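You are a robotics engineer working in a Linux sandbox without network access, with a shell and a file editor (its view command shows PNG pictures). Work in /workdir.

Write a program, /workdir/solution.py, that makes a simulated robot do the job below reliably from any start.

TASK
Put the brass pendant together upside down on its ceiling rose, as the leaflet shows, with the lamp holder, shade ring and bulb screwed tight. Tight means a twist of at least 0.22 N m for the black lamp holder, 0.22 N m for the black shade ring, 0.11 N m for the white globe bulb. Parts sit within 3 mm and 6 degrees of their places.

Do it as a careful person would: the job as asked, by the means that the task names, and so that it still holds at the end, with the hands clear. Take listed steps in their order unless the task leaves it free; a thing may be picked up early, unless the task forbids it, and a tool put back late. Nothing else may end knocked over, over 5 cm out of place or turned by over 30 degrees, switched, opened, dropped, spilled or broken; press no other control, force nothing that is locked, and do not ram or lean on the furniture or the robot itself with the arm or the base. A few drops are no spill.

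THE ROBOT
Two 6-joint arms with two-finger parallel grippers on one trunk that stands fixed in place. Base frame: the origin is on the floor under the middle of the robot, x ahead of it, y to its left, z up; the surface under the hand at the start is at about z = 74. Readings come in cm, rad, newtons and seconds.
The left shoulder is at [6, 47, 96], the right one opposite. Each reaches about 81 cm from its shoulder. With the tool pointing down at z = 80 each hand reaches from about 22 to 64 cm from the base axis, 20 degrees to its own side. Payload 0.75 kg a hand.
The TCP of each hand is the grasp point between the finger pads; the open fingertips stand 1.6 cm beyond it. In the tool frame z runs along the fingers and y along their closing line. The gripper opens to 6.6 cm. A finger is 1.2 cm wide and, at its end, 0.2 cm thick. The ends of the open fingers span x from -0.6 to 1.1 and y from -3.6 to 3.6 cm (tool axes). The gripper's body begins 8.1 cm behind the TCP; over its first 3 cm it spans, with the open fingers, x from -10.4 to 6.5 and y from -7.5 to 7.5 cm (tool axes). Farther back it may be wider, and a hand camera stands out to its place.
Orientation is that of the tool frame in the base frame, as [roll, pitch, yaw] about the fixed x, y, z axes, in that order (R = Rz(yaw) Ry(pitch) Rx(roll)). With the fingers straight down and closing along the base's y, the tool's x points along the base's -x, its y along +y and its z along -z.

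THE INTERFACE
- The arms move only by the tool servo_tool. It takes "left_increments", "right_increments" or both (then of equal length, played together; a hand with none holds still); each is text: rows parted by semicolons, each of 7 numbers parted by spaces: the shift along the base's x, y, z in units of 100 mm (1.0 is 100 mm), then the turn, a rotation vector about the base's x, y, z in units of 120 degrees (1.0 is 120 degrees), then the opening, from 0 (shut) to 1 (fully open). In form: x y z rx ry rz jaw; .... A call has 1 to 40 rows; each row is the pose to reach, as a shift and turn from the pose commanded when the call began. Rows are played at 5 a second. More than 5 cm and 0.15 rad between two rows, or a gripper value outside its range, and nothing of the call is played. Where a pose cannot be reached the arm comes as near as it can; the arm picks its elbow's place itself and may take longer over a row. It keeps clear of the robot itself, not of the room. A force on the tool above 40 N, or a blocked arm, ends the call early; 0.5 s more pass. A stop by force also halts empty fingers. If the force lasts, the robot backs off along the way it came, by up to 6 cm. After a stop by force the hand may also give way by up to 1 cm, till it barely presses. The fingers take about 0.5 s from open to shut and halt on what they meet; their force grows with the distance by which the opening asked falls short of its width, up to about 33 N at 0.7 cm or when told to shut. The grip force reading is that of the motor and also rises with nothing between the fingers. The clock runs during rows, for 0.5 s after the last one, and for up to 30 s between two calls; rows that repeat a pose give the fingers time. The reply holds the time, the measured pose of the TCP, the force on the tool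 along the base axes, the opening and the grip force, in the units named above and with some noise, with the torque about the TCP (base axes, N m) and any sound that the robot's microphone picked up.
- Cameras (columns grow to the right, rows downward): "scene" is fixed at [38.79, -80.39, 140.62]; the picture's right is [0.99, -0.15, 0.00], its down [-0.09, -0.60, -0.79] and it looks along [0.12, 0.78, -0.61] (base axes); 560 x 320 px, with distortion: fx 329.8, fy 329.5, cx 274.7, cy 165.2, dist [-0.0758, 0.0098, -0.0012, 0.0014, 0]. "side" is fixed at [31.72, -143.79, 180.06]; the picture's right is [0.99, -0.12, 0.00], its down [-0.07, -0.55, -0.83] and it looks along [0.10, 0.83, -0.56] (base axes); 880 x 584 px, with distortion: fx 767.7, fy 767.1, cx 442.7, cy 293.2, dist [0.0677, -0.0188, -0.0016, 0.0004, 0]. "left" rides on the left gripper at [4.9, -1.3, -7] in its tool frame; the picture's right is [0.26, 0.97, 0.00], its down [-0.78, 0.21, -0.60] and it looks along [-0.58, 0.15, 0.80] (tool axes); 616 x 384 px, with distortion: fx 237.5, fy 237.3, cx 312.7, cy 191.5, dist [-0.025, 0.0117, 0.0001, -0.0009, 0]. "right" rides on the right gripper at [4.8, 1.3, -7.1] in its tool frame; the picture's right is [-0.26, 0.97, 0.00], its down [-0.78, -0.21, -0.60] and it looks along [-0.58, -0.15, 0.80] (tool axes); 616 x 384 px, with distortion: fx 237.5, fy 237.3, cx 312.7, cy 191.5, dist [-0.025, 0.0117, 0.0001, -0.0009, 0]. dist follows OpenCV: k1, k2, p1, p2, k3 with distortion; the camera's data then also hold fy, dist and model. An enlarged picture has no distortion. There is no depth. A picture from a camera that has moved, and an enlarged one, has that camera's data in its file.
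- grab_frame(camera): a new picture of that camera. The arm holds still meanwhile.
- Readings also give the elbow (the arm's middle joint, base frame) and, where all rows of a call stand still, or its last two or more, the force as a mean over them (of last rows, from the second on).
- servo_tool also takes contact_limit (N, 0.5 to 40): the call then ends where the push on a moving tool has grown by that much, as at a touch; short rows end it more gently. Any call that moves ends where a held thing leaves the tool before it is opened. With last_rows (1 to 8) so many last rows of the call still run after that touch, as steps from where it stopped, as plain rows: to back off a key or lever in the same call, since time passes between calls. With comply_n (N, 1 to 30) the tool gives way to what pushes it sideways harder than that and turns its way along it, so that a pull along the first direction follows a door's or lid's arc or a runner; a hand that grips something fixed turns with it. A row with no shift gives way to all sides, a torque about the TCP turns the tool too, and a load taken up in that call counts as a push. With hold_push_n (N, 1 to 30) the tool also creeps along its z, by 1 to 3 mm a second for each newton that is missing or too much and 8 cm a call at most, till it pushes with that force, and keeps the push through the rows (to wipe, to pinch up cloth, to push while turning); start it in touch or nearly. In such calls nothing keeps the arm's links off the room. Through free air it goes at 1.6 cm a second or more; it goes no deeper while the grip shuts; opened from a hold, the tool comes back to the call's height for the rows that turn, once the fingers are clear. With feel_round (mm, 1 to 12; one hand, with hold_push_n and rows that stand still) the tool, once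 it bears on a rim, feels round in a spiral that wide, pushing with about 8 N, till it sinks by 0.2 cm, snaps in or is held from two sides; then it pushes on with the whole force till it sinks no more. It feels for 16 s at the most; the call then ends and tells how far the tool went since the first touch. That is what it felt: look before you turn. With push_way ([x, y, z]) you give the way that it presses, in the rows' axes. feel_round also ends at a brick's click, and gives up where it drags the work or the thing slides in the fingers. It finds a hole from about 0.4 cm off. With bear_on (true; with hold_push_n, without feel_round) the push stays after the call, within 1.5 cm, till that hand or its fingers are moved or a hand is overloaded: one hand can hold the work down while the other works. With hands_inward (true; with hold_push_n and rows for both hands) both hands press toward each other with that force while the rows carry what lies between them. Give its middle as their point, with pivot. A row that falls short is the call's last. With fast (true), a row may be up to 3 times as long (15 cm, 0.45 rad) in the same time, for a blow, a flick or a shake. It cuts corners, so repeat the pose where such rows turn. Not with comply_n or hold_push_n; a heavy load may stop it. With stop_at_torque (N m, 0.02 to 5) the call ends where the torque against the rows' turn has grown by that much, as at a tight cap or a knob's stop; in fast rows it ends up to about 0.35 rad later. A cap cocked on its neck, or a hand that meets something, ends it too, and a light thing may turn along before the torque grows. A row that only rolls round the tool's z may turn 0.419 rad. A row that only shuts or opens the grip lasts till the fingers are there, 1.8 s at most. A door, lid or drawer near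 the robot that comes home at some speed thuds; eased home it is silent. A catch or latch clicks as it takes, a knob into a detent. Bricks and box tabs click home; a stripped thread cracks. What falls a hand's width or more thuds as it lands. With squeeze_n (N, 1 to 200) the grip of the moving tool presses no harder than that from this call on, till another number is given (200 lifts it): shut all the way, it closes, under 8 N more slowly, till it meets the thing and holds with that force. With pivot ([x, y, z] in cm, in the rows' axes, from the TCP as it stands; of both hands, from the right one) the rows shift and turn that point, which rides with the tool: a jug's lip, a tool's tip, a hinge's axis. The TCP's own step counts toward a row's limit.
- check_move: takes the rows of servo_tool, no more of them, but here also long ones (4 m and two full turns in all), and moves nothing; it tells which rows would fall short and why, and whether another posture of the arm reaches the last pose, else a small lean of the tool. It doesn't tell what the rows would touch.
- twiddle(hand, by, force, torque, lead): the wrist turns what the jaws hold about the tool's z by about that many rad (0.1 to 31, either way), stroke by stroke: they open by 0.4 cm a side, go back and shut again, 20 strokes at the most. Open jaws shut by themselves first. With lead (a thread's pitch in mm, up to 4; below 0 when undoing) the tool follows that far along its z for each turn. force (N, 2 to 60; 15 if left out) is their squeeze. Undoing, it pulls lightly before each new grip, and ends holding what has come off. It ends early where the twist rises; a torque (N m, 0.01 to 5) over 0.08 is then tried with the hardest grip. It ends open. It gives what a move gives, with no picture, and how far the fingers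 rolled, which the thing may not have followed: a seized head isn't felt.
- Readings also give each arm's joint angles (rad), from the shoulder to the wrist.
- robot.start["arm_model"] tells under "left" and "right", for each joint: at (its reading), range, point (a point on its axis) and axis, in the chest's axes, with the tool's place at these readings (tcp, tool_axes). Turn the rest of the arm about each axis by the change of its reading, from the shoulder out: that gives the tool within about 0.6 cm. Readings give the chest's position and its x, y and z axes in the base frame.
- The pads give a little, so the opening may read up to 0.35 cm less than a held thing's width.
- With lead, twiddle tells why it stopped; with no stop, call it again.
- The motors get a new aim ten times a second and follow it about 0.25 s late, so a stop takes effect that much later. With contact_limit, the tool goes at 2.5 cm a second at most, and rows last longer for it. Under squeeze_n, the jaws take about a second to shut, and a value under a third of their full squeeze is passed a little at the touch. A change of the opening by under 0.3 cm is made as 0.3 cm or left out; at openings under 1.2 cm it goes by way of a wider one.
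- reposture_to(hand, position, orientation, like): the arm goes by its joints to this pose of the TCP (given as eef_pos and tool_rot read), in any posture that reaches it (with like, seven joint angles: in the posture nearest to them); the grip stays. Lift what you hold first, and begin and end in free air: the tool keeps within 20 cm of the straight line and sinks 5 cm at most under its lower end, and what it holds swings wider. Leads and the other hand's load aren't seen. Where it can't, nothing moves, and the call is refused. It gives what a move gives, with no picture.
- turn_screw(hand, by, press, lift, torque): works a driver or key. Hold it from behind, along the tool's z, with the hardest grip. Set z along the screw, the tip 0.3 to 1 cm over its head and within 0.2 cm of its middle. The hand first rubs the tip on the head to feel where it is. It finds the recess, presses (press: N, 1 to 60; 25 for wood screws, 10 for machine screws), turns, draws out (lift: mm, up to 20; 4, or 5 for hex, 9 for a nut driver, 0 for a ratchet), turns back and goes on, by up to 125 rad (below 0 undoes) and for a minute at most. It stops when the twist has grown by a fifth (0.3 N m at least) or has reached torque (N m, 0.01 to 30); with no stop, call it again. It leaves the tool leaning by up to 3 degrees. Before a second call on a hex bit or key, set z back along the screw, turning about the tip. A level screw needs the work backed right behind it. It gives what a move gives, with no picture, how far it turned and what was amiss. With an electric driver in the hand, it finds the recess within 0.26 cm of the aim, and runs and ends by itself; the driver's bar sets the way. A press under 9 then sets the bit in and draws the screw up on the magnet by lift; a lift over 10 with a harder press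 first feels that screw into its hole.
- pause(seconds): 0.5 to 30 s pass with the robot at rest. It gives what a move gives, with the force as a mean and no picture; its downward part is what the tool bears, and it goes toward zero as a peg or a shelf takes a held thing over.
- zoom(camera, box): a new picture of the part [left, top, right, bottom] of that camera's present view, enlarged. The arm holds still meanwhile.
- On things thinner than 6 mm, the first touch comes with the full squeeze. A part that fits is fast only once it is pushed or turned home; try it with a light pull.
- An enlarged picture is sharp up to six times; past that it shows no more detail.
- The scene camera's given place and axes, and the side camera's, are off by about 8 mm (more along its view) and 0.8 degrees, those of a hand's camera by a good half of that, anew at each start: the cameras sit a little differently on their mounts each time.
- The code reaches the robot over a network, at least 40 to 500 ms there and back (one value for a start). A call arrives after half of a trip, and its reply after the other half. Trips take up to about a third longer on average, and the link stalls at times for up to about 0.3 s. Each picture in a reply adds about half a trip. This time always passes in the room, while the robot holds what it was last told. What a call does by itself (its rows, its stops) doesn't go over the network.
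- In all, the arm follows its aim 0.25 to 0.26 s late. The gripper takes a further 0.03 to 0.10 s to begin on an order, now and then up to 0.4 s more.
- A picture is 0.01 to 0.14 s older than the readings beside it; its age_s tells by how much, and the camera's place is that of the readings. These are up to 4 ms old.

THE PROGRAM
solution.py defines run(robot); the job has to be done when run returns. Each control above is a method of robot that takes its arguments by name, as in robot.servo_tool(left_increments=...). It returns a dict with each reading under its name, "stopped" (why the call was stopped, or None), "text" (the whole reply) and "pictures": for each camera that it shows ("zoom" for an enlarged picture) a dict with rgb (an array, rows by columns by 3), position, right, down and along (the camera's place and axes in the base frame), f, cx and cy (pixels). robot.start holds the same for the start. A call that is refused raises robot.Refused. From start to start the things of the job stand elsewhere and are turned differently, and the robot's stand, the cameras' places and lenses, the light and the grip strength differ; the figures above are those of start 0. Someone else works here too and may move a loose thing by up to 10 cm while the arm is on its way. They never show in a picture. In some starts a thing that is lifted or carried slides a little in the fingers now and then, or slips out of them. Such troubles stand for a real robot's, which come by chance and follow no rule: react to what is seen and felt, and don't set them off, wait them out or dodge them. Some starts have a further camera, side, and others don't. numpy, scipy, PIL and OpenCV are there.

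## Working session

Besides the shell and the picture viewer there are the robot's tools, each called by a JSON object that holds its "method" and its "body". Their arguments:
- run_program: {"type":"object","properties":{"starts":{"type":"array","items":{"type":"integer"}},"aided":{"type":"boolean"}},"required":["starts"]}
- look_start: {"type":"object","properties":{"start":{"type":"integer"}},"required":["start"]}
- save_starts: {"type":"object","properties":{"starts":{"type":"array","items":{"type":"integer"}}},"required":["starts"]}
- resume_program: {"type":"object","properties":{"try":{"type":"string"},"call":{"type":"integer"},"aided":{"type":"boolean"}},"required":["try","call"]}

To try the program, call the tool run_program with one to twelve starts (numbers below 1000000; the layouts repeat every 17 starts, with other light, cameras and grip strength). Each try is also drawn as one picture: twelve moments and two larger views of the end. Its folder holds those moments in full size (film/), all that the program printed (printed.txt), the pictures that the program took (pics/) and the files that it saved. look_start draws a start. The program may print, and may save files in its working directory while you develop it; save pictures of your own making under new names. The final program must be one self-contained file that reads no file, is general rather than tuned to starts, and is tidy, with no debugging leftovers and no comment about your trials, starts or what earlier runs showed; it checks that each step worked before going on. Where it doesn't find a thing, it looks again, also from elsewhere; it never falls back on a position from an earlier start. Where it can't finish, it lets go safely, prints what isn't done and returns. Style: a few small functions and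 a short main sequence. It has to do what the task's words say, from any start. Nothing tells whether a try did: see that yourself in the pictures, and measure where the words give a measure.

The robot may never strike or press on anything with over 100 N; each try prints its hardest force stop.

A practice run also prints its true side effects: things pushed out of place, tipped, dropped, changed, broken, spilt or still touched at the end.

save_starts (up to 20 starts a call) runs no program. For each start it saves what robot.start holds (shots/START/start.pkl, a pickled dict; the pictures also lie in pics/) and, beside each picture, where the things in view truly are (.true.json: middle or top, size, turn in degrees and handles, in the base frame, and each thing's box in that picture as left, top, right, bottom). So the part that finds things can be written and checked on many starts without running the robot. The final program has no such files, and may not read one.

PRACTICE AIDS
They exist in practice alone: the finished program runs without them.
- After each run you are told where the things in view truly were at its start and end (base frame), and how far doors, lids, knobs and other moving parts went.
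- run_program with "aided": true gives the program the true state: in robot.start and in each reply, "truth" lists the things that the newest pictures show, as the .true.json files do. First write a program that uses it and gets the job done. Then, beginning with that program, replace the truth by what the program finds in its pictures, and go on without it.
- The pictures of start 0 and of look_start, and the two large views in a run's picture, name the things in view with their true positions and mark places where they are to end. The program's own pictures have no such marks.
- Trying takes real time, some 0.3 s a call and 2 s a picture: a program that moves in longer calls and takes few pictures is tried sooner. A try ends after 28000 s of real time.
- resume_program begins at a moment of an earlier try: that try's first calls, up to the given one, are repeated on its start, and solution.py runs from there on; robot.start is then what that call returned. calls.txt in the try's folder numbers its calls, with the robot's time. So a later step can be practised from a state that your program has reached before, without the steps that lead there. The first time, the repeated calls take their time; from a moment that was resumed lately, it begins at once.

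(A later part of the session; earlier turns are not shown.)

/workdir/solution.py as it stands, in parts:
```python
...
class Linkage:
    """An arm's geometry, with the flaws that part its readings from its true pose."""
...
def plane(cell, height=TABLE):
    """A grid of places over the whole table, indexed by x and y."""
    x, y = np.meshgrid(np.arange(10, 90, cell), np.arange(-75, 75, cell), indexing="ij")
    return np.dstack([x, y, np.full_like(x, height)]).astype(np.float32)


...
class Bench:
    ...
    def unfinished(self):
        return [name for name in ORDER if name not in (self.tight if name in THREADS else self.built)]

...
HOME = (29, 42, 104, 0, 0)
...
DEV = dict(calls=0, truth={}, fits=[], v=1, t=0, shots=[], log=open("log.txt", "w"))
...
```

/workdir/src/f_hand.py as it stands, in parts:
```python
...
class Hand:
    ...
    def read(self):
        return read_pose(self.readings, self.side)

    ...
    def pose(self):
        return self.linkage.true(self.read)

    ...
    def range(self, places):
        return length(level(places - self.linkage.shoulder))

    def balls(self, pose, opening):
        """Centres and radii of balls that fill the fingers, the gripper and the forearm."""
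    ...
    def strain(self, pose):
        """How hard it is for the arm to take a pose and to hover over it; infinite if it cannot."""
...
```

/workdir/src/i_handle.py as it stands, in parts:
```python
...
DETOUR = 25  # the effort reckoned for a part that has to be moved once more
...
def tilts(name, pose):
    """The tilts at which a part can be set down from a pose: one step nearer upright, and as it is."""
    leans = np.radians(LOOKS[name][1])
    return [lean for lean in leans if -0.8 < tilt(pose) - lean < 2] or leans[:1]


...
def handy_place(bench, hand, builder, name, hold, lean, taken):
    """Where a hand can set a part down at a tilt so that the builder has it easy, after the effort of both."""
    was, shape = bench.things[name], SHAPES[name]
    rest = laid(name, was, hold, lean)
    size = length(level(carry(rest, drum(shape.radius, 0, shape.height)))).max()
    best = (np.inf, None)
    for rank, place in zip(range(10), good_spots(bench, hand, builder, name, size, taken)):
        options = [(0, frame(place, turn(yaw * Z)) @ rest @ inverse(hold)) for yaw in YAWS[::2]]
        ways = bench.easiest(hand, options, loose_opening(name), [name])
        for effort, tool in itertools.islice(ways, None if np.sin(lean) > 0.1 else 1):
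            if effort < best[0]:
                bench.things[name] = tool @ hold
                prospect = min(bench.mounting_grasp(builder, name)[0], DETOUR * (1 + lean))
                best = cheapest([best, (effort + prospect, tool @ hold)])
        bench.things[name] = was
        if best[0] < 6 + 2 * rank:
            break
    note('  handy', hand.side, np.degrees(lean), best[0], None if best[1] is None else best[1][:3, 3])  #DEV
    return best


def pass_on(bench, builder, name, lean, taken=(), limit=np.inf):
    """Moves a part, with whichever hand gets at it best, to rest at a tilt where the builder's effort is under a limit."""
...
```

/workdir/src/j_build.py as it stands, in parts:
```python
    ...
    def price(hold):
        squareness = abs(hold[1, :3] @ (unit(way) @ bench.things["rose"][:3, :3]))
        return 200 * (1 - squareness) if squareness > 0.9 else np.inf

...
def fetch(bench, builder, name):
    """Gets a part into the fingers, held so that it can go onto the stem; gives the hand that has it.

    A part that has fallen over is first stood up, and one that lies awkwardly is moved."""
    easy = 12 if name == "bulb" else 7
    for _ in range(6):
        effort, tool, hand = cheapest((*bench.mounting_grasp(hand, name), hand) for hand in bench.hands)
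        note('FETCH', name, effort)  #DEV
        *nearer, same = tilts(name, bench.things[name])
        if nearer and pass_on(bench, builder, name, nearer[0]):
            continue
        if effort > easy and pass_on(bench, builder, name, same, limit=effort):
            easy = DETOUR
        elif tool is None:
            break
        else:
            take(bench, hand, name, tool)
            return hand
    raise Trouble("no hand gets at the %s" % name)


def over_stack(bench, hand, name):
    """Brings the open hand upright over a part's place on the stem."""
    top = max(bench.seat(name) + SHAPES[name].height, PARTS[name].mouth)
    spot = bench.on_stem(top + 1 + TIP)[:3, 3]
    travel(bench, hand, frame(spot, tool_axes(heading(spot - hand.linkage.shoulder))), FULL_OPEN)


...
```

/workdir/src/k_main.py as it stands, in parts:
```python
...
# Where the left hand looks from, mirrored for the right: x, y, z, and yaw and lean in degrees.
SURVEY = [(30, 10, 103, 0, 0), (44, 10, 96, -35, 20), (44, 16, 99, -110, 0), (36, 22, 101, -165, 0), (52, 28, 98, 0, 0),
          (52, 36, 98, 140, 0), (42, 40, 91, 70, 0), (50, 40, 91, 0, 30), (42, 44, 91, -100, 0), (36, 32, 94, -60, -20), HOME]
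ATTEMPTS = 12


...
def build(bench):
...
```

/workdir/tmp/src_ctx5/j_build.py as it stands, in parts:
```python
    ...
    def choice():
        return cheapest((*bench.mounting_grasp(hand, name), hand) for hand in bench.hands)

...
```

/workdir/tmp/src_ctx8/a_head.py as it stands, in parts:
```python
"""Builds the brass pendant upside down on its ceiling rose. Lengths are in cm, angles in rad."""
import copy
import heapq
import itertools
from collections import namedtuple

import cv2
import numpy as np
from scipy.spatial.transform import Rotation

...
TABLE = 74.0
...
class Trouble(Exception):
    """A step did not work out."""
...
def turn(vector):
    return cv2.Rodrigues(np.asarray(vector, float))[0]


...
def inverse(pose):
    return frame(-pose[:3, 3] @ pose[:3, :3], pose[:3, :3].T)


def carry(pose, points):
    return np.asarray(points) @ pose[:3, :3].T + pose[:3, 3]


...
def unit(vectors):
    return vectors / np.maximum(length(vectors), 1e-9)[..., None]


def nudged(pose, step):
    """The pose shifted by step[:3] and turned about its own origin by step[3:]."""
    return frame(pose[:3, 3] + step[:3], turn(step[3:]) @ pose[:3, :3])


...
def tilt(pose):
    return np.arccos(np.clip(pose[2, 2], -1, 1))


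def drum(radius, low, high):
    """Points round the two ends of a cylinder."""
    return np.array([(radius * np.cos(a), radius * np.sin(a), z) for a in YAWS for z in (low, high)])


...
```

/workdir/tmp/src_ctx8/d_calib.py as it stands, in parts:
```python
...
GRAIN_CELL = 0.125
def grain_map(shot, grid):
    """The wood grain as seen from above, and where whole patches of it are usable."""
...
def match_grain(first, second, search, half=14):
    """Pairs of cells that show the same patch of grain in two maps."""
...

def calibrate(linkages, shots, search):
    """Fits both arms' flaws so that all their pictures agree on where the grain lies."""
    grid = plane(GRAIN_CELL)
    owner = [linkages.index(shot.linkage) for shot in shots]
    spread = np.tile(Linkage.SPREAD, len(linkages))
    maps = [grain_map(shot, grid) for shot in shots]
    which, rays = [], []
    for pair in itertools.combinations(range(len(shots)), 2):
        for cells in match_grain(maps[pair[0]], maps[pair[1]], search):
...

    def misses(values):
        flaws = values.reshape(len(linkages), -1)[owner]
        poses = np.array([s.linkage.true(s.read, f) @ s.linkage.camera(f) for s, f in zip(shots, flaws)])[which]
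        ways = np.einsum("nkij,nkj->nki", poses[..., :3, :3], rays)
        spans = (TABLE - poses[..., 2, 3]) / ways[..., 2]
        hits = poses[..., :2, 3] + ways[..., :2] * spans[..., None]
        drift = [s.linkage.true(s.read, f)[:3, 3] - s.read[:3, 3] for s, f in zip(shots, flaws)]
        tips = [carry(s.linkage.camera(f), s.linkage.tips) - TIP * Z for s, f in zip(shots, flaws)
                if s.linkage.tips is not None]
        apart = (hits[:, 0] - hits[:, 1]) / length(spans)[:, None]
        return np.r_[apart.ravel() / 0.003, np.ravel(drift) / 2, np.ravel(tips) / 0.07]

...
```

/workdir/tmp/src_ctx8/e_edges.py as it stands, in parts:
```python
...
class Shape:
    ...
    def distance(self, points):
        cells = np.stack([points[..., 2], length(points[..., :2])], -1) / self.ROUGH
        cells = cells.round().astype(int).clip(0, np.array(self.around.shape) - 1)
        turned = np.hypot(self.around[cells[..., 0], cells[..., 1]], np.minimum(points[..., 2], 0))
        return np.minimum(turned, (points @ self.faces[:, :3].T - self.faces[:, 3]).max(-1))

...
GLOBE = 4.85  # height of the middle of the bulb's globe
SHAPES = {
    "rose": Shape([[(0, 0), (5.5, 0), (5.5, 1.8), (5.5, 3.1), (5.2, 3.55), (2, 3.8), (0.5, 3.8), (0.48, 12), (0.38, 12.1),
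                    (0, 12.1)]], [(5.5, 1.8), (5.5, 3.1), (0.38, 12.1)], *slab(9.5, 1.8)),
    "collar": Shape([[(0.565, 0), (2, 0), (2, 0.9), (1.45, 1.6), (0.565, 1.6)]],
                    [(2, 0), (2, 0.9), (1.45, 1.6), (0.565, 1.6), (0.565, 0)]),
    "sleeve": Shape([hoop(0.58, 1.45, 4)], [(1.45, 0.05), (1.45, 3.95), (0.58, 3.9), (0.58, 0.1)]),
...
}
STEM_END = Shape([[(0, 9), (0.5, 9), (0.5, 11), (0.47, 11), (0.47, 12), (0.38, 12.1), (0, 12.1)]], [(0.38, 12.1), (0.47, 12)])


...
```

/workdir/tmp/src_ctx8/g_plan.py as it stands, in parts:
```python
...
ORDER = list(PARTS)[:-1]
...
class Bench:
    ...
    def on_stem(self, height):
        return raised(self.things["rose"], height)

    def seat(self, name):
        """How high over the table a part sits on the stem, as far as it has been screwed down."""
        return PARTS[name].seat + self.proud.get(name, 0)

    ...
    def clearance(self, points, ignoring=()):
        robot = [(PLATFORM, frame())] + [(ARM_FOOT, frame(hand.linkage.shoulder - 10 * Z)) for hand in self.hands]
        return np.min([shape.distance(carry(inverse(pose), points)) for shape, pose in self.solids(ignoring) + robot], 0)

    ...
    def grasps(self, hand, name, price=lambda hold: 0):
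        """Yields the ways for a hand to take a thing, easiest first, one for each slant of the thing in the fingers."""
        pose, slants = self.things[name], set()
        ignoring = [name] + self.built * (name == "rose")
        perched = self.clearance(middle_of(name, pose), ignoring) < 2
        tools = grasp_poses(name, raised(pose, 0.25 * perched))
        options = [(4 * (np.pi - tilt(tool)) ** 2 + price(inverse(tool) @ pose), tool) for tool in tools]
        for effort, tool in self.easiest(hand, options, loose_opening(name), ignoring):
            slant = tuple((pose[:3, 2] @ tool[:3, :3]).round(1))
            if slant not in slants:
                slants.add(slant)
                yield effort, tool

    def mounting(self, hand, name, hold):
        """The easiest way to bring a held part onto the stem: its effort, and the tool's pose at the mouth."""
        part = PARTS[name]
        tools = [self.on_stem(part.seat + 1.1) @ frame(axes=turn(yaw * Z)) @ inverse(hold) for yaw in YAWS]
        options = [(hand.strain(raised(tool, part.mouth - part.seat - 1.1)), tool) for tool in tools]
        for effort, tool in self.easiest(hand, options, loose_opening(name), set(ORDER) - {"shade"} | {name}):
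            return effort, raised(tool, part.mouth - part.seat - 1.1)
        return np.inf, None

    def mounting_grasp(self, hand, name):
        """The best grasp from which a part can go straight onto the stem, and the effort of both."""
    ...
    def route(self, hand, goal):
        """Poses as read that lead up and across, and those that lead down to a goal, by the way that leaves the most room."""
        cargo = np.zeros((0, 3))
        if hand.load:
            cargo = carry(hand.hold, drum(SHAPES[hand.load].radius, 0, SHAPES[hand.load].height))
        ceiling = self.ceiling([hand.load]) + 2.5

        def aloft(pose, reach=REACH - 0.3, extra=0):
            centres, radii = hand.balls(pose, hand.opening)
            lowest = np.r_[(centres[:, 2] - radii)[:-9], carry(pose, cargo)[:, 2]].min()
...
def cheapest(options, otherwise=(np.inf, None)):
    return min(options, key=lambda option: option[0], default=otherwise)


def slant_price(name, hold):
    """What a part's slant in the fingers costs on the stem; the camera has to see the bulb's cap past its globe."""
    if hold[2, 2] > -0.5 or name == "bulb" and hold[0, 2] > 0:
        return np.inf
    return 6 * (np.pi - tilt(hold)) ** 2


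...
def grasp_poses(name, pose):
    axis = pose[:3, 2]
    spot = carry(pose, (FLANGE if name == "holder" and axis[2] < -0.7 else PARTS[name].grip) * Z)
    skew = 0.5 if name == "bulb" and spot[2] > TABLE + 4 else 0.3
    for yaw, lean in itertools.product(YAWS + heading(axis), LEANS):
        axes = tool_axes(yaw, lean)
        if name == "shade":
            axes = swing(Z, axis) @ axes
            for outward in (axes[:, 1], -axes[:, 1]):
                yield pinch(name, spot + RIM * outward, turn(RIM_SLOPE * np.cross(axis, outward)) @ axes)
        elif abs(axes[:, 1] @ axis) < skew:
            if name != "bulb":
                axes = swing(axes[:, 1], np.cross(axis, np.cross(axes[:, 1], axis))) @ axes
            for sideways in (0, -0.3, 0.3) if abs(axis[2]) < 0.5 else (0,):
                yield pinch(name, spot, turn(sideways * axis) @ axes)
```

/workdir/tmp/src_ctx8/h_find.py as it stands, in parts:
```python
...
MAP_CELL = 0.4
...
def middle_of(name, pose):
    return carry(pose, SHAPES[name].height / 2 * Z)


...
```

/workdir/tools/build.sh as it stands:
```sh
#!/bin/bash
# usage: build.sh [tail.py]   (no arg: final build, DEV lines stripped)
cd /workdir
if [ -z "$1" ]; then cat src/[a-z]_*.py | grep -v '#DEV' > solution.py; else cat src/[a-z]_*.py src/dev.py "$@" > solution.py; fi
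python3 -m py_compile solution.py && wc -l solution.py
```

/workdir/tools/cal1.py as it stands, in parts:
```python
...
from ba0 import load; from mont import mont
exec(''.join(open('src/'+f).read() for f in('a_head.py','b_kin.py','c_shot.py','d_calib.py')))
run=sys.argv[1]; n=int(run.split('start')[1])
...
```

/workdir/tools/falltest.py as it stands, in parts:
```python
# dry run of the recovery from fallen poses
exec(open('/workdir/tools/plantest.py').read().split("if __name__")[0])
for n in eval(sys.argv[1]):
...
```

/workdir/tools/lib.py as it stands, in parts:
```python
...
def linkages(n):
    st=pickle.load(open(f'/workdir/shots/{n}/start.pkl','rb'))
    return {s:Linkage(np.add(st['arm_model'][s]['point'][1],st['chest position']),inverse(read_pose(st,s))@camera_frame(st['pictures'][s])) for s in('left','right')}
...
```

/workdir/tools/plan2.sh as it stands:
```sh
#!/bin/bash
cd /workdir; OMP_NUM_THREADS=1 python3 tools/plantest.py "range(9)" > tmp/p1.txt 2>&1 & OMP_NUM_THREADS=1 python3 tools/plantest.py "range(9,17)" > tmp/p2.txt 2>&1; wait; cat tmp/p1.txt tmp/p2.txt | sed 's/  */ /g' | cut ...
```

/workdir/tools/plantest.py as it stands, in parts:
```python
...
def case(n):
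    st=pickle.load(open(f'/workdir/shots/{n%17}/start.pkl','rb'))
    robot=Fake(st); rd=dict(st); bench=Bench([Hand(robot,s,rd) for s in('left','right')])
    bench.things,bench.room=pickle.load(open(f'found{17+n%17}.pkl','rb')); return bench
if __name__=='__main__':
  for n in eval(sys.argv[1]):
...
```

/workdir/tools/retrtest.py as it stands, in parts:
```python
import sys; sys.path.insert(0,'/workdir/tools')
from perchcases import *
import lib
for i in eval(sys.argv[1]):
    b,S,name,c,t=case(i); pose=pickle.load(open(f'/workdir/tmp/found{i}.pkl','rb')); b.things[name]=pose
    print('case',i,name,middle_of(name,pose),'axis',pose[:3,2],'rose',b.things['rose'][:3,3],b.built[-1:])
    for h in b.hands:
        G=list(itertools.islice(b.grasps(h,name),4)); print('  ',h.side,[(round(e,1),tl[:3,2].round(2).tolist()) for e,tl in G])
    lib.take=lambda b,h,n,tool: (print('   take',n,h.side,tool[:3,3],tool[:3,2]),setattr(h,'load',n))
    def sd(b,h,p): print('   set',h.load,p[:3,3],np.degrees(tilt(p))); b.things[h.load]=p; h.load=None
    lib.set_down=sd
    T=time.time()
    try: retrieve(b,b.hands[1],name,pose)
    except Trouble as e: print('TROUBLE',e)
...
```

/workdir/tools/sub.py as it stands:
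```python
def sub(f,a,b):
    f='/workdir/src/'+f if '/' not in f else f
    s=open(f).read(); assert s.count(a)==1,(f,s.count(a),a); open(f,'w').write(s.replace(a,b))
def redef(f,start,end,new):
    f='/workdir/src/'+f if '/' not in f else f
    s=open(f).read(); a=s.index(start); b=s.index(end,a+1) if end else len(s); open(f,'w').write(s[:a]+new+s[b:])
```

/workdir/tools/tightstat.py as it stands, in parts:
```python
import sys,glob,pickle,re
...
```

View /workdir/tmp/m.png

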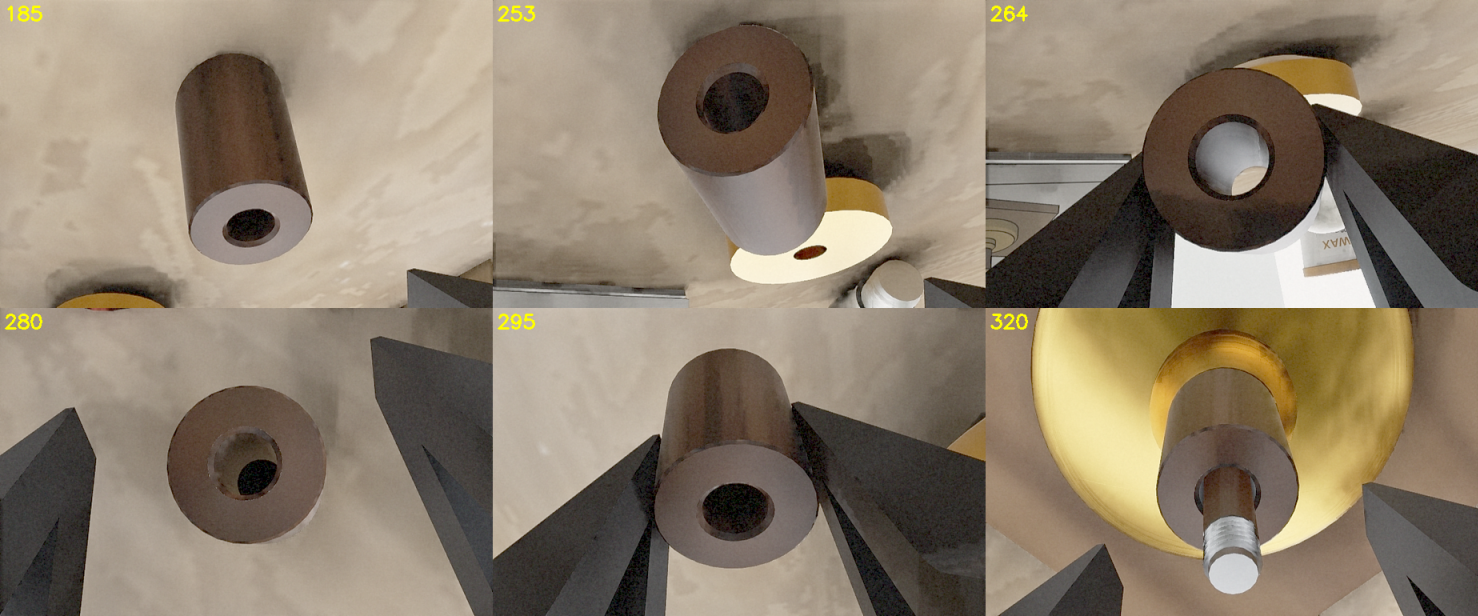

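```bash
cd /workdir; cat > tools/shuffletest.py <<'E'
import sys,io,contextlib; seeds=eval(sys.argv[1]); sys.argv=sys.argv[:2] if len(sys.argv)<3 else sys.argv
src=open('/workdir/tools/plantest.py').read().split("if __name__")[0]; exec(src)
def outline(name,pose):
    s=SHAPES[name]
    if len(s.lines): P=np.vstack([np.linspace(a,b,12) for a,b in s.lines])*[1,1,.5]
    else: P=np.vstack([drum(r,z,z) for r,z in s.bodies[0]])
    return carry(pose,np.vstack([P,P*[.5,.5,1]]))
def free(b,name,pose):
    P=outline(name,pose); c=((P[:,:2]-[10,-75])/MAP_CELL).astype(int).clip(0,np.array(b.room.shape)-1)
    if (b.room[c[:,0],c[:,1]]<=0).any() or b.clearance(P,[name]).min()<1.5: return False
    return all(SHAPES[name].distance(carry(inverse(pose),outline(n,p)+[[0*Z],[2*Z],[4*Z]])).min()>1.5 for n,p in b.things.items() if n not in(name,'leaflet'))
def make(seed):
    r=np.random.default_rng(seed); b=case(seed%17); what=[]
    for name in ['rose']*(seed%2)+list(r.choice(ORDER+['block'],2,replace=False)):
        for _ in range(50):
            p=b.things[name]; d=r.uniform(4,10)*turn(r.uniform(0,7)*Z)[0]; q=nudged(p,np.r_[d,0,0,r.uniform(-.5,.5)*(6 if name=='bulb' else 1)])
            if free(b,name,q) and min(h.range(middle_of(name,q)) for h in b.hands)<68: b.things[name]=q; what.append('%s%s'%(name,middle_of(name,q)[:2].round())); break
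    return b,what
if __name__=='__main__':
  for seed in seeds:
    b,what=make(seed); out=io.StringIO(); bad=None
    with contextlib.redirect_stdout(out):
        try: build(b)
        except Exception as e: bad=repr(e)
    print(seed,'BAD' if bad else 'ok',bad or '',*what,out.getvalue() if V else re.sub(r'\s+',' ',out.getvalue()).replace('np.float64',''),flush=True)
E
sed -i '1s/^import sys,/import re,sys,/' tools/shuffletest.py; export OMP_NUM_THREADS=1; (timeout 560 python3 tools/shuffletest.py "range(0,85)" > tmp/s1.txt 2>&1 &  timeout 560 python3 tools/shuffletest.py "range(85,170)" > tmp/s2.txt 2>&1; wait); cat tmp/s1.txt tmp/s2.txt | grep -c " ok "; cat tmp/s1.txt tmp/s2.txt | grep -v " ok " | cut -c1-260; cat tmp/s1.txt tmp/s2.txt | grep -o "^[0-9]*\|[a-z]*:[LR][-0-9]* route [^]]*]" | grep -B1 route | head -40
```

```text
168
7 BAD Trouble('no hand gets at the bulb') rose[ 50. -13.] bulb[66. 15.] washer[ 33. -19.]  track [ 42.4 -11.4 74. ] ['washer'] wash:R0 rose:R12 coll:L0 coll:R0 slee:R31 boss:L40 hold:R40 shad:R0 wash:R0 ring:R0
32 BAD Trouble('no hand gets at the bulb') bulb[54. -4.] sleeve[58. 12.]  rose:R0 coll:L-22 slee:L22 boss:L-22 hold:L22 shad:R0 wash:R0 ring:R-12
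```

```bash
cd /workdir && cat > tmp/t7.py <<'E'
import sys; sys.argv=['x','[]']
exec(open('/workdir/tools/shuffletest.py').read().split("if __name__==")[0])
for seed in (7,32):
    b,what=make(seed)
    try: build(b)
    except Trouble as e: print(e)
    p=b.things['bulb']; L=b.things['leaflet']
    print('globe',carry(p,GLOBE*Z),'axis',p[:3,2],'leaflet',L[:3,3],L[:3,0],'in leaflet frame',carry(inverse(L)@p,GLOBE*Z),'rose',b.things['rose'][:3,3])
    for h in b.hands:
        R=[]
        for tool in grasp_poses('bulb',p):
            if h.strain(tool)<np.inf:
                ce,r=h.balls(tool,6.1); bulk=r>1; P=ce+np.arange(0,15,2.5)[:,None,None]*Z
                sp={n:(SHAPES[n].distance(carry(inverse(q),P))-r-.5*bulk).min() for n,q in b.things.items() if n!='bulb'}
                n=min(sp,key=sp.get); R.append((round(float(sp[n]),1),n,tool[:3,2].round(1).tolist()))
        print(h.side,len(R),sorted(R)[-4:])
E
python3 tmp/t7.py
```

```text
        track [ 42.4 -11.4  74. ] ['washer']
 wash:R0 rose:R12 coll:L0 coll:R0 slee:R31 boss:L40 hold:R40 shad:R0 wash:R0 ring:R0no hand gets at the bulb
globe [66.35 16.22 76.25] axis [0.48 0.85 0.21] leaflet [ 67.2  -12.97  74.  ] [1.   0.03 0.  ] in leaflet frame [ 0.17 29.21  2.25] rose [ 42.4 -11.4  74. ]
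left 0 []
right 0 []
 rose:R0 coll:L-22 slee:L22 boss:L-22 hold:L22 shad:R0 wash:R0 ring:R-12no hand gets at the bulb
globe [52.62 -4.14 76.25] axis [-0.98  0.02  0.21] leaflet [60.8  -2.26 74.  ] [ 1.   -0.07  0.  ] in leaflet frame [-8.03 -2.45  2.25] rose [35.2 -5.4 74. ]
left 19 [(-2.2, 'shade', [0.5, -0.4, -0.8]), (-2.1, 'shade', [0.4, -0.3, -0.9]), (-2.1, 'shade', [0.5, -0.4, -0.8]), (-1.1, 'shade', [0.4, -0.3, -0.9])]
right 62 [(-2.0, 'shade', [0.4, 0.3, -0.9]), (-0.6, 'shade', [0.2, 0.3, -0.9]), (-0.5, 'shade', [0.2, 0.3, -0.9]), (-0.4, 'shade', [0.2, 0.2, -1.0])]
```

```bash
cd /workdir && python3 - <<'E'
import sys; sys.path.insert(0,'tools')
from sub import *
sub('g_plan.py','''    skew = 0.5 if name == "bulb" and spot[2] > TABLE + 4 else 0.3
''','''    skew = 0.55 if name == "bulb" else 0.3
''')
sub('g_plan.py','''        options = [(4 * (np.pi - tilt(tool)) ** 2 + price(inverse(tool) @ pose), tool) for tool in tools]
''','''        options = [(4 * (np.pi - tilt(tool)) ** 2 + 20 * (abs(tool[:3, 1] @ pose[:3, 2]) > 0.35) + price(inverse(tool) @ pose), tool)
                   for tool in tools]
''')
sub('g_plan.py','''    def mounting(self, hand, name, hold):''','''    def least_effort(self, name):
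        return min(next(self.grasps(hand, name), [np.inf])[0] for hand in self.hands)

    def mounting(self, hand, name, hold):''')
sub('j_build.py','''def over_stack(bench, hand, name):''','''def clear_shadow(bench, builder):
    """Moves away those later parts that would be hard to get at once the shade is on."""
    shaded = copy.copy(bench)
    shaded.things = dict(bench.things, shade=bench.on_stem(bench.seat("shade")))
    for name in ORDER[ORDER.index("shade") + 1:]:
        if name in bench.things and shaded.least_effort(name) > bench.least_effort(name) + 3:
            pass_on(bench, builder, name, tilts(name, bench.things[name])[-1])


def over_stack(bench, hand, name):''')
sub('j_build.py','''    easy = 12 if name == "bulb" else 7
''','''    if name == "shade":
        clear_shadow(bench, builder)
    easy = 12 if name == "bulb" else 7
''')
E
tools/build.sh exp/base.py; cp tmp/p1.txt tmp/p1_old.txt; cp tmp/p2.txt tmp/p2_old.txt; tools/plan2.sh >/dev/null; diff <(cat tmp/p1_old.txt tmp/p2_old.txt | sed 's/ *[0-9]*s$//') <(cat tmp/p1.txt tmp/p2.txt| sed 's/ *[0-9]*s$//'); python3 tools/shuffletest.py "[7,32]"; timeout 300 python3 tools/retrtest.py "[11]" | tail -4
```

```text
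1878 solution.py
7 ok  rose[ 50. -13.] bulb[66. 15.] washer[ 33. -19.]  track [ 42.4 -11.4 74. ] ['washer'] wash:R0 rose:R12 coll:L0 coll:R0 slee:R31 boss:L40 hold:R40 shad:R0 wash:R0 ring:R0 bulb:L30 bulb:L-31
32 ok  bulb[54. -4.] sleeve[58. 12.]  rose:R0 coll:L-22 slee:L22 boss:L-22 hold:L22 bulb:R11 shad:R0 wash:R0 ring:R-12 bulb:R-40
  handy right 78.0 5.250217799835597 [ 45.14 -24.74  75.24]
   take bulb right [ 35.55 -14.32  89.65] [-0.17  0.12 -0.98]
   set bulb [ 45.14 -24.74  75.24] 77.99999999999999
  0s
```

```bash
cd /workdir; sed -i "s/list(r.choice(ORDER+\['block'\],2,replace=False))/list(r.choice(ORDER+['block'],2 if seed<1000 else 9,replace=False))/" tools/shuffletest.py; export OMP_NUM_THREADS=1; (timeout 570 python3 tools/shuffletest.py "range(1000,1080)" > tmp/s1.txt 2>&1 &  timeout 570 python3 tools/shuffletest.py "range(1085,1165)" > tmp/s2.txt 2>&1; wait); cat tmp/s1.txt tmp/s2.txt | grep -c " ok "; cat tmp/s1.txt tmp/s2.txt | grep -v " ok " | cut -c1-360; cat tmp/s1.txt tmp/s2.txt | grep -o "^[0-9]*\|[a-z]*:[LR][-0-9]* route [^]]*]" | grep -B1 route | head -20
```

```text
159
1093 BAD Trouble('no hand gets at the bulb') rose[43.  2.] bulb[29. 19.] holder[47. 18.] shade[ 45. -24.] ring[ 38. -34.] collar[59. 13.] washer[ 36. -15.] sleeve[62. 17.] block[53. 28.] boss[35. 25.]  track [31.6 -3. 74. ] ['washer'] wash:R0 rose:L12 coll:L22 slee:L22 boss:L-12 hold:L12 shad:R0 wash:R0 ring:R0 bulb:L0 bulb:L12 bulb:L12 bulb:L12 bulb:L12 bul
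```

```bash
cd /workdir && python3 tools/shuffletest.py "[1093]" v | grep "handy\|FETCH bulb" | tail -12 | cut -c1-150; python3 - <<'E'
import sys; sys.path.insert(0,'tools')
from sub import *
sub('i_handle.py','''                prospect = min(bench.mounting_grasp(builder, name)[0], DETOUR * (1 + lean))
                best = cheapest([best, (effort + prospect, tool @ hold)])
''','''                prospects = [bench.mounting_grasp(other, name)[0] + 15 * (other is not builder) for other in bench.hands]
                best = cheapest([best, (effort + min(*prospects, DETOUR * (1 + lean)), tool @ hold)])
''')
E
tools/build.sh exp/base.py; tools/plan2.sh >/dev/null; diff <(cat tmp/p1_old.txt tmp/p2_old.txt | sed 's/ *[0-9]*s$//') <(cat tmp/p1.txt tmp/p2.txt| sed 's/ *[0-9]*s$//'); python3 tools/shuffletest.py "[1093]" | cut -c170-
```

```text
      FETCH bulb inf
        handy left 78.0 59.58249380825747 [31.37 12.95 75.24]
      FETCH bulb inf
        handy left 78.0 59.08272555528027 [31.37 12.95 75.24]
      FETCH bulb inf
        handy left 78.0 59.08272555528027 [31.37 12.95 75.24]
      FETCH bulb inf
        handy left 78.0 59.08272555528027 [31.37 12.95 75.24]
      FETCH bulb inf
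        handy left 78.0 59.08272555528026 [31.37 12.95 75.24]
      FETCH bulb inf
        handy left 78.0 59.08272555528025 [31.37 12.95 75.24]
1878 solution.py
ck [31.6 -3. 74. ] ['washer'] wash:R0 rose:L12 coll:L22 slee:L22 boss:L-12 hold:L12 shad:R0 wash:R0 ring:R0 bulb:L0 bulb:L-40
```

```bash
cd /workdir; cat tools/falltest.py | head -30; export OMP_NUM_THREADS=1; (timeout 560 python3 tools/shuffletest.py "range(1200,1280)" > tmp/s1.txt 2>&1 &  timeout 560 python3 tools/shuffletest.py "range(1285,1365)" > tmp/s2.txt 2>&1; wait); cat tmp/s1.txt tmp/s2.txt | grep -c " ok "; cat tmp/s1.txt tmp/s2.txt | grep -v " ok " | cut -c1-420
```

```text
# dry run of the recovery from fallen poses
exec(open('/workdir/tools/plantest.py').read().split("if __name__")[0])
for n in eval(sys.argv[1]):
    rng=np.random.default_rng(n)
    for name,lean in (('sleeve',90),('holder',99),('collar',180),('boss',180),('holder',180)):
        bench=case(n); t=time.time(); print(n,name,lean,end='')
        builder = min(bench.hands, key=lambda hand: hand.range(bench.things["shade"][:3, 3]))
        so=sys.stdout; sys.stdout=open(os.devnull,'w'); draw_rose_near(bench,builder); sys.stdout=so
        p=bench.things[name][:3,3]; bench.things[name]=frame([p[0],p[1],TABLE])@resting(SHAPES[name],np.radians(lean),rng.uniform(0,6.28))
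        print(' R%.0f'%min(h.range(p) for h in bench.hands),end='')
        try: fetch(bench,builder,name)
        except Trouble as e: print(' TROUBLE',e,end='')
        print('  %.0fs'%(time.time()-t),flush=True)
152
```

```bash
cd /workdir && export OMP_NUM_THREADS=1; (timeout 560 python3 tools/falltest.py "range(8)" > tmp/s1.txt 2>&1 &  timeout 560 python3 tools/falltest.py "range(8,17)" > tmp/s2.txt 2>&1; wait); cat tmp/s1.txt tmp/s2.txt | grep -c "s$"; cat tmp/s1.txt tmp/s2.txt | grep "TROUBLE\|Error" | cut -c1-200
cat > tools/lint.py <<'E'
import ast,collections,re
s=open('/workdir/solution.py').read(); T=ast.parse(s)
use=collections.Counter([n.id for n in ast.walk(T) if isinstance(n,ast.Name) and isinstance(n.ctx,ast.Load)]+[n.attr for n in ast.walk(T) if isinstance(n,ast.Attribute) and isinstance(n.ctx,ast.Load)])
for n in ast.walk(T):
    if isinstance(n,(ast.FunctionDef,ast.ClassDef)) and not use[n.name] and n.name not in('run','__init__'): print('unused def',n.name)
    if isinstance(n,ast.Attribute) and isinstance(n.ctx,ast.Store) and not use[n.attr]: print('unused attr',n.attr)
    if isinstance(n,ast.Name) and isinstance(n.ctx,ast.Store) and not use[n.id] and n.id!='_': print('unused name',n.id)
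    if isinstance(n,ast.alias) and not use[n.asname or n.name]: print('unused import',n.name)
    if isinstance(n,ast.FunctionDef):
        L={m.id for m in ast.walk(n) if isinstance(m,ast.Name) and isinstance(m.ctx,ast.Load)}
        for v in {m.id for m in ast.walk(n) if isinstance(m,ast.Name) and isinstance(m.ctx,ast.Store)}|{a.arg for a in n.args.args}:
            if v not in L and v not in('_','self'): print('unused local',n.name,v)
        if n.end_lineno-n.lineno>26: print('long',n.name,n.end_lineno-n.lineno+1)
import builtins
defined={n.id for n in ast.walk(T) if isinstance(n,ast.Name) and isinstance(n.ctx,ast.Store)}|{n.name for n in ast.walk(T) if isinstance(n,(ast.FunctionDef,ast.ClassDef,ast.ExceptHandler))}|{n.asname or n.name for n in ast.walk(T) if isinstance(n,ast.alias)}|{n.arg for n in ast.walk(T) if isinstance(n,ast.arg)}|set(dir(builtins))
print('undefined',{n.id for n in ast.walk(T) if isinstance(n,ast.Name)}-defined)
for i,l in enumerate(s.split('\n'),1):
    if len(l)>125: print('wide',i,len(l),l.strip()[:50])
print(re.findall(r'truth|open\(|DEV|pickle',s))
E
tools/build.sh; python3 tools/lint.py
```

```text
85
1751 solution.py
long calibrate 34
long route 30
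undefined set()
wide 461 126 STEM_END = Shape([[(0, 9), (0.5, 9), (0.5, 11), (0
wide 861 133 options = [(4 * (np.pi - tilt(tool)) ** 2 + 20 * (
wide 898 126 """Poses as read that lead up and across, and thos
wide 1639 126 (52, 36, 98, 140, 0), (42, 40, 91, 70, 0), (50, 40
[]
```

```bash
cd /workdir && python3 - <<'E'
import sys; sys.path.insert(0,'tools')
from sub import *
sub('a_head.py','''"""Builds the brass pendant upside down on its ceiling rose. Lengths are in cm, angles in rad."""''',
'''"""Builds the brass pendant upside down on its ceiling rose.

The hand cameras look over the table, learn the hands' true places from its grain, and find the parts.
The rose is slid within reach; collar, sleeve, boss, holder, shade, washer, ring and bulb go on in that
order, and holder, ring and bulb are screwed tight. Each step is checked by sight or by feel; after a
setback the hands are freed and everything is looked for anew. The main sequence stands at the end.

Lengths are in cm, angles in rad.
"""''')
sub('e_edges.py','''(0.38, 12.1), (0, 12.1)]], [(0.38, 12.1), (0.47, 12)])''','''(0.38, 12.1), (0, 12.1)]],
                 [(0.38, 12.1), (0.47, 12)])''')
sub('g_plan.py','''        options = [(4 * (np.pi - tilt(tool)) ** 2 + 20 * (abs(tool[:3, 1] @ pose[:3, 2]) > 0.35) + price(inverse(tool) @ pose), tool)
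                   for tool in tools]
''','''        options = [(grasp_price(tool, pose) + price(inverse(tool) @ pose), tool) for tool in tools]
''')
sub('g_plan.py','''def slant_price(name, hold):''','''def grasp_price(tool, pose):
    """What it costs to lean the tool, and to close it askew to a thing's axis."""
    return 4 * (np.pi - tilt(tool)) ** 2 + 20 * (abs(tool[:3, 1] @ pose[:3, 2]) > 0.35)


def slant_price(name, hold):''')
sub('g_plan.py','"""Poses as read that lead up and across, and those that lead down to a goal, by the way that leaves the most room."""','"""Poses as read that lead up and across, and those that lead down to a goal, by the roomiest way."""')
redef('k_main.py','SURVEY = [','ATTEMPTS','''SURVEY = [(30, 10, 103, 0, 0), (44, 10, 96, -35, 20), (44, 16, 99, -110, 0), (36, 22, 101, -165, 0),
          (52, 28, 98, 0, 0), (52, 36, 98, 140, 0), (42, 40, 91, 70, 0), (50, 40, 91, 0, 30),
          (42, 44, 91, -100, 0), (36, 32, 94, -60, -20), HOME]
''')
redef('d_calib.py','def calibrate(','    def misses(values):','''def shared_patches(shots, search):
    """For each patch of grain that two pictures show: which pictures those are, and the rays to it from their cameras."""
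    grid = plane(GRAIN_CELL)
    maps = [grain_map(shot, grid) for shot in shots]
    which, rays = [], []
    for pair in itertools.combinations(range(len(shots)), 2):
        for cells in match_grain(maps[pair[0]], maps[pair[1]], search):
            places = grid[0, 0] + np.c_[cells * GRAIN_CELL, [0, 0]]
            which.append(pair)
            rays.append([unit(carry(inverse(shots[k].pose), place)) for k, place in zip(pair, places)])
    if len(which) < 100:
        raise Trouble("the hand cameras do not show enough of the table to find the hands' true places")
    return np.array(which), np.array(rays)


def calibrate(linkages, shots, search):
    """Fits both arms' flaws so that all their pictures agree on where the grain lies."""
    owner = [linkages.index(shot.linkage) for shot in shots]
    spread = np.tile(Linkage.SPREAD, len(linkages))
    which, rays = shared_patches(shots, search)

''')
E
tools/build.sh exp/base.py; tools/plan2.sh >/dev/null; diff <(cat tmp/p1_old.txt tmp/p2_old.txt | sed 's/ *[0-9]*s$//') <(cat tmp/p1.txt tmp/p2.txt| sed 's/ *[0-9]*s$//'); tools/build.sh; python3 tools/lint.py; tail -c 700 solution.py; cp solution.py tmp/sol_final1.py; rm -rf tmp/src_ctx8; cp -r src tmp/src_ctx8; grep -n "#" solution.py | grep -v "# ---" | cut -c1-170
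```

```text
1897 solution.py
1770 solution.py
long route 30
undefined set()
[]
tion as trouble:
        print("Setback:", trouble)
        return False
    return True


def report(bench):
    undone = ["the %s is not %s" % (name, "tight" if name in bench.built else "on") for name in bench.unfinished()]
    print("Not done: " + ", ".join(undone) if undone else "The pendant is built and screwed tight.")


def run(robot):
    readings = dict(robot.start)
    bench = Bench([Hand(robot, side, readings) for side in ("left", "right")])
    for count in range(ATTEMPTS):
        done = attempt(look_round, bench, count % 3) and attempt(build, bench)
        free = any(attempt(free_hands, bench) for _ in range(3))
        if done or not free:
            break
    report(bench)
24:TIP = 1.6  # the fingertips stand this far beyond the TCP
110:    # joint offsets, joint gains, sag, shoulder shift and tilt, camera shift and turn
117:        self.tips = None  # the point between the fingertips, as the camera sees it
170:# Convex pieces of a finger in the tool frame, y counted outward from its pad.
176:# Least and greatest brightness, redness and yellowness, against the table's wood.
453:GLOBE = 4.85  # height of the middle of the bulb's globe
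570:# Balls (x, y, z, radius) that fill a finger, y counted outward from its pad, and the rest of the gripper.
578:REACH = 59.3  # of the wrist, from the shoulder
579:STIFFNESS = 22000  # of the shoulder and the elbow, in N cm per rad
580:SAG = np.array([0, 0.02, 0.011, 0, 0, 0])  # how far the joints hang past their command
582:BLOCKED = 22  # an upward push, in N, beyond what the joints' friction feigns
595:        self.jaw, self.aim = FULL_OPEN, -Z  # the commanded opening, and direction of the tool
596:        self.load, self.hold = None, None  # what it holds, and that thing's pose in the tool frame
784:# Width where gripped, width that the fingers have to pass, height of the grip, how far up the pads it lies;
785:# then, over the table, the top of what takes the part and its seat.
798:FLANGE = 0.6  # height of the grip on a holder that stands on its head
800:# The twist that counts as tight (N m), the advance in a turn, and how far over its seat the thread begins.
803:RIM, RIM_SLOPE = 8.1, np.radians(19)  # radius of the shade's wall where it is gripped, and its angle from upright
814:        self.proud = {name: thread.run for name, thread in THREADS.items()}  # how far each has yet to run down
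815:        self.room = None  # per cell of the table's map, how far its edge or the nearest strange thing is
816:        self.mapped = False  # whether that map was made with all things accounted for
993:FARTHEST = 76  # ahead of the robot; no hand gets at what lies beyond
994:# Each thing's colour, and the tilts in degrees at which it can rest, the usual one first.
1192:DETOUR = 25  # the effort reckoned for a part that has to be moved once more
1193:SURE = 0.52  # share of a shape's edges that a picture has to bear out
1194:FAINT = {"ring": 0.45, "shade": 0.4, "rose": 0.35}  # the same for things that show fewer of their edges
1195:SWAY = {"shade": 0.08, "bulb": 0.14}  # the parts that the pads do not hold square, and how far they may swing
1276:    hand.hold[1, 3] = (inverse(tool) @ before)[1, 3]  # the pads centre it
1381:WRIST_FRICTION = 0.06  # N m
1382:RETRIES = (0, 0.2, -0.2, 0)  # shifts along the line of sight, in which the camera judges least well
1383:WORK_RANGE = 52.0  # from the shoulder, within which the upright hand can screw on top of the stem
1655:# Where the left hand looks from, mirrored for the right: x, y, z, and yaw and lean in degrees.
1707:        pose = pose @ frame(SHAPES[name].height * Z, turn(np.pi * X))  # only upside down does it slide past its thread
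```

```bash
cd /workdir && python3 - <<'E'
import sys; sys.path.insert(0,'tools')
from sub import *
sub('k_main.py','''for name in bench.unfinished()]
''','''for name in bench.unfinished()]
    undone += ["the %s is not put down" % hand.load for hand in bench.hands if hand.load]
''')
E
tools/build.sh; python3 tools/lint.py; cp solution.py tmp/sol_final1.py
```

```text
1771 solution.py
long route 30
undefined set()
[]
```

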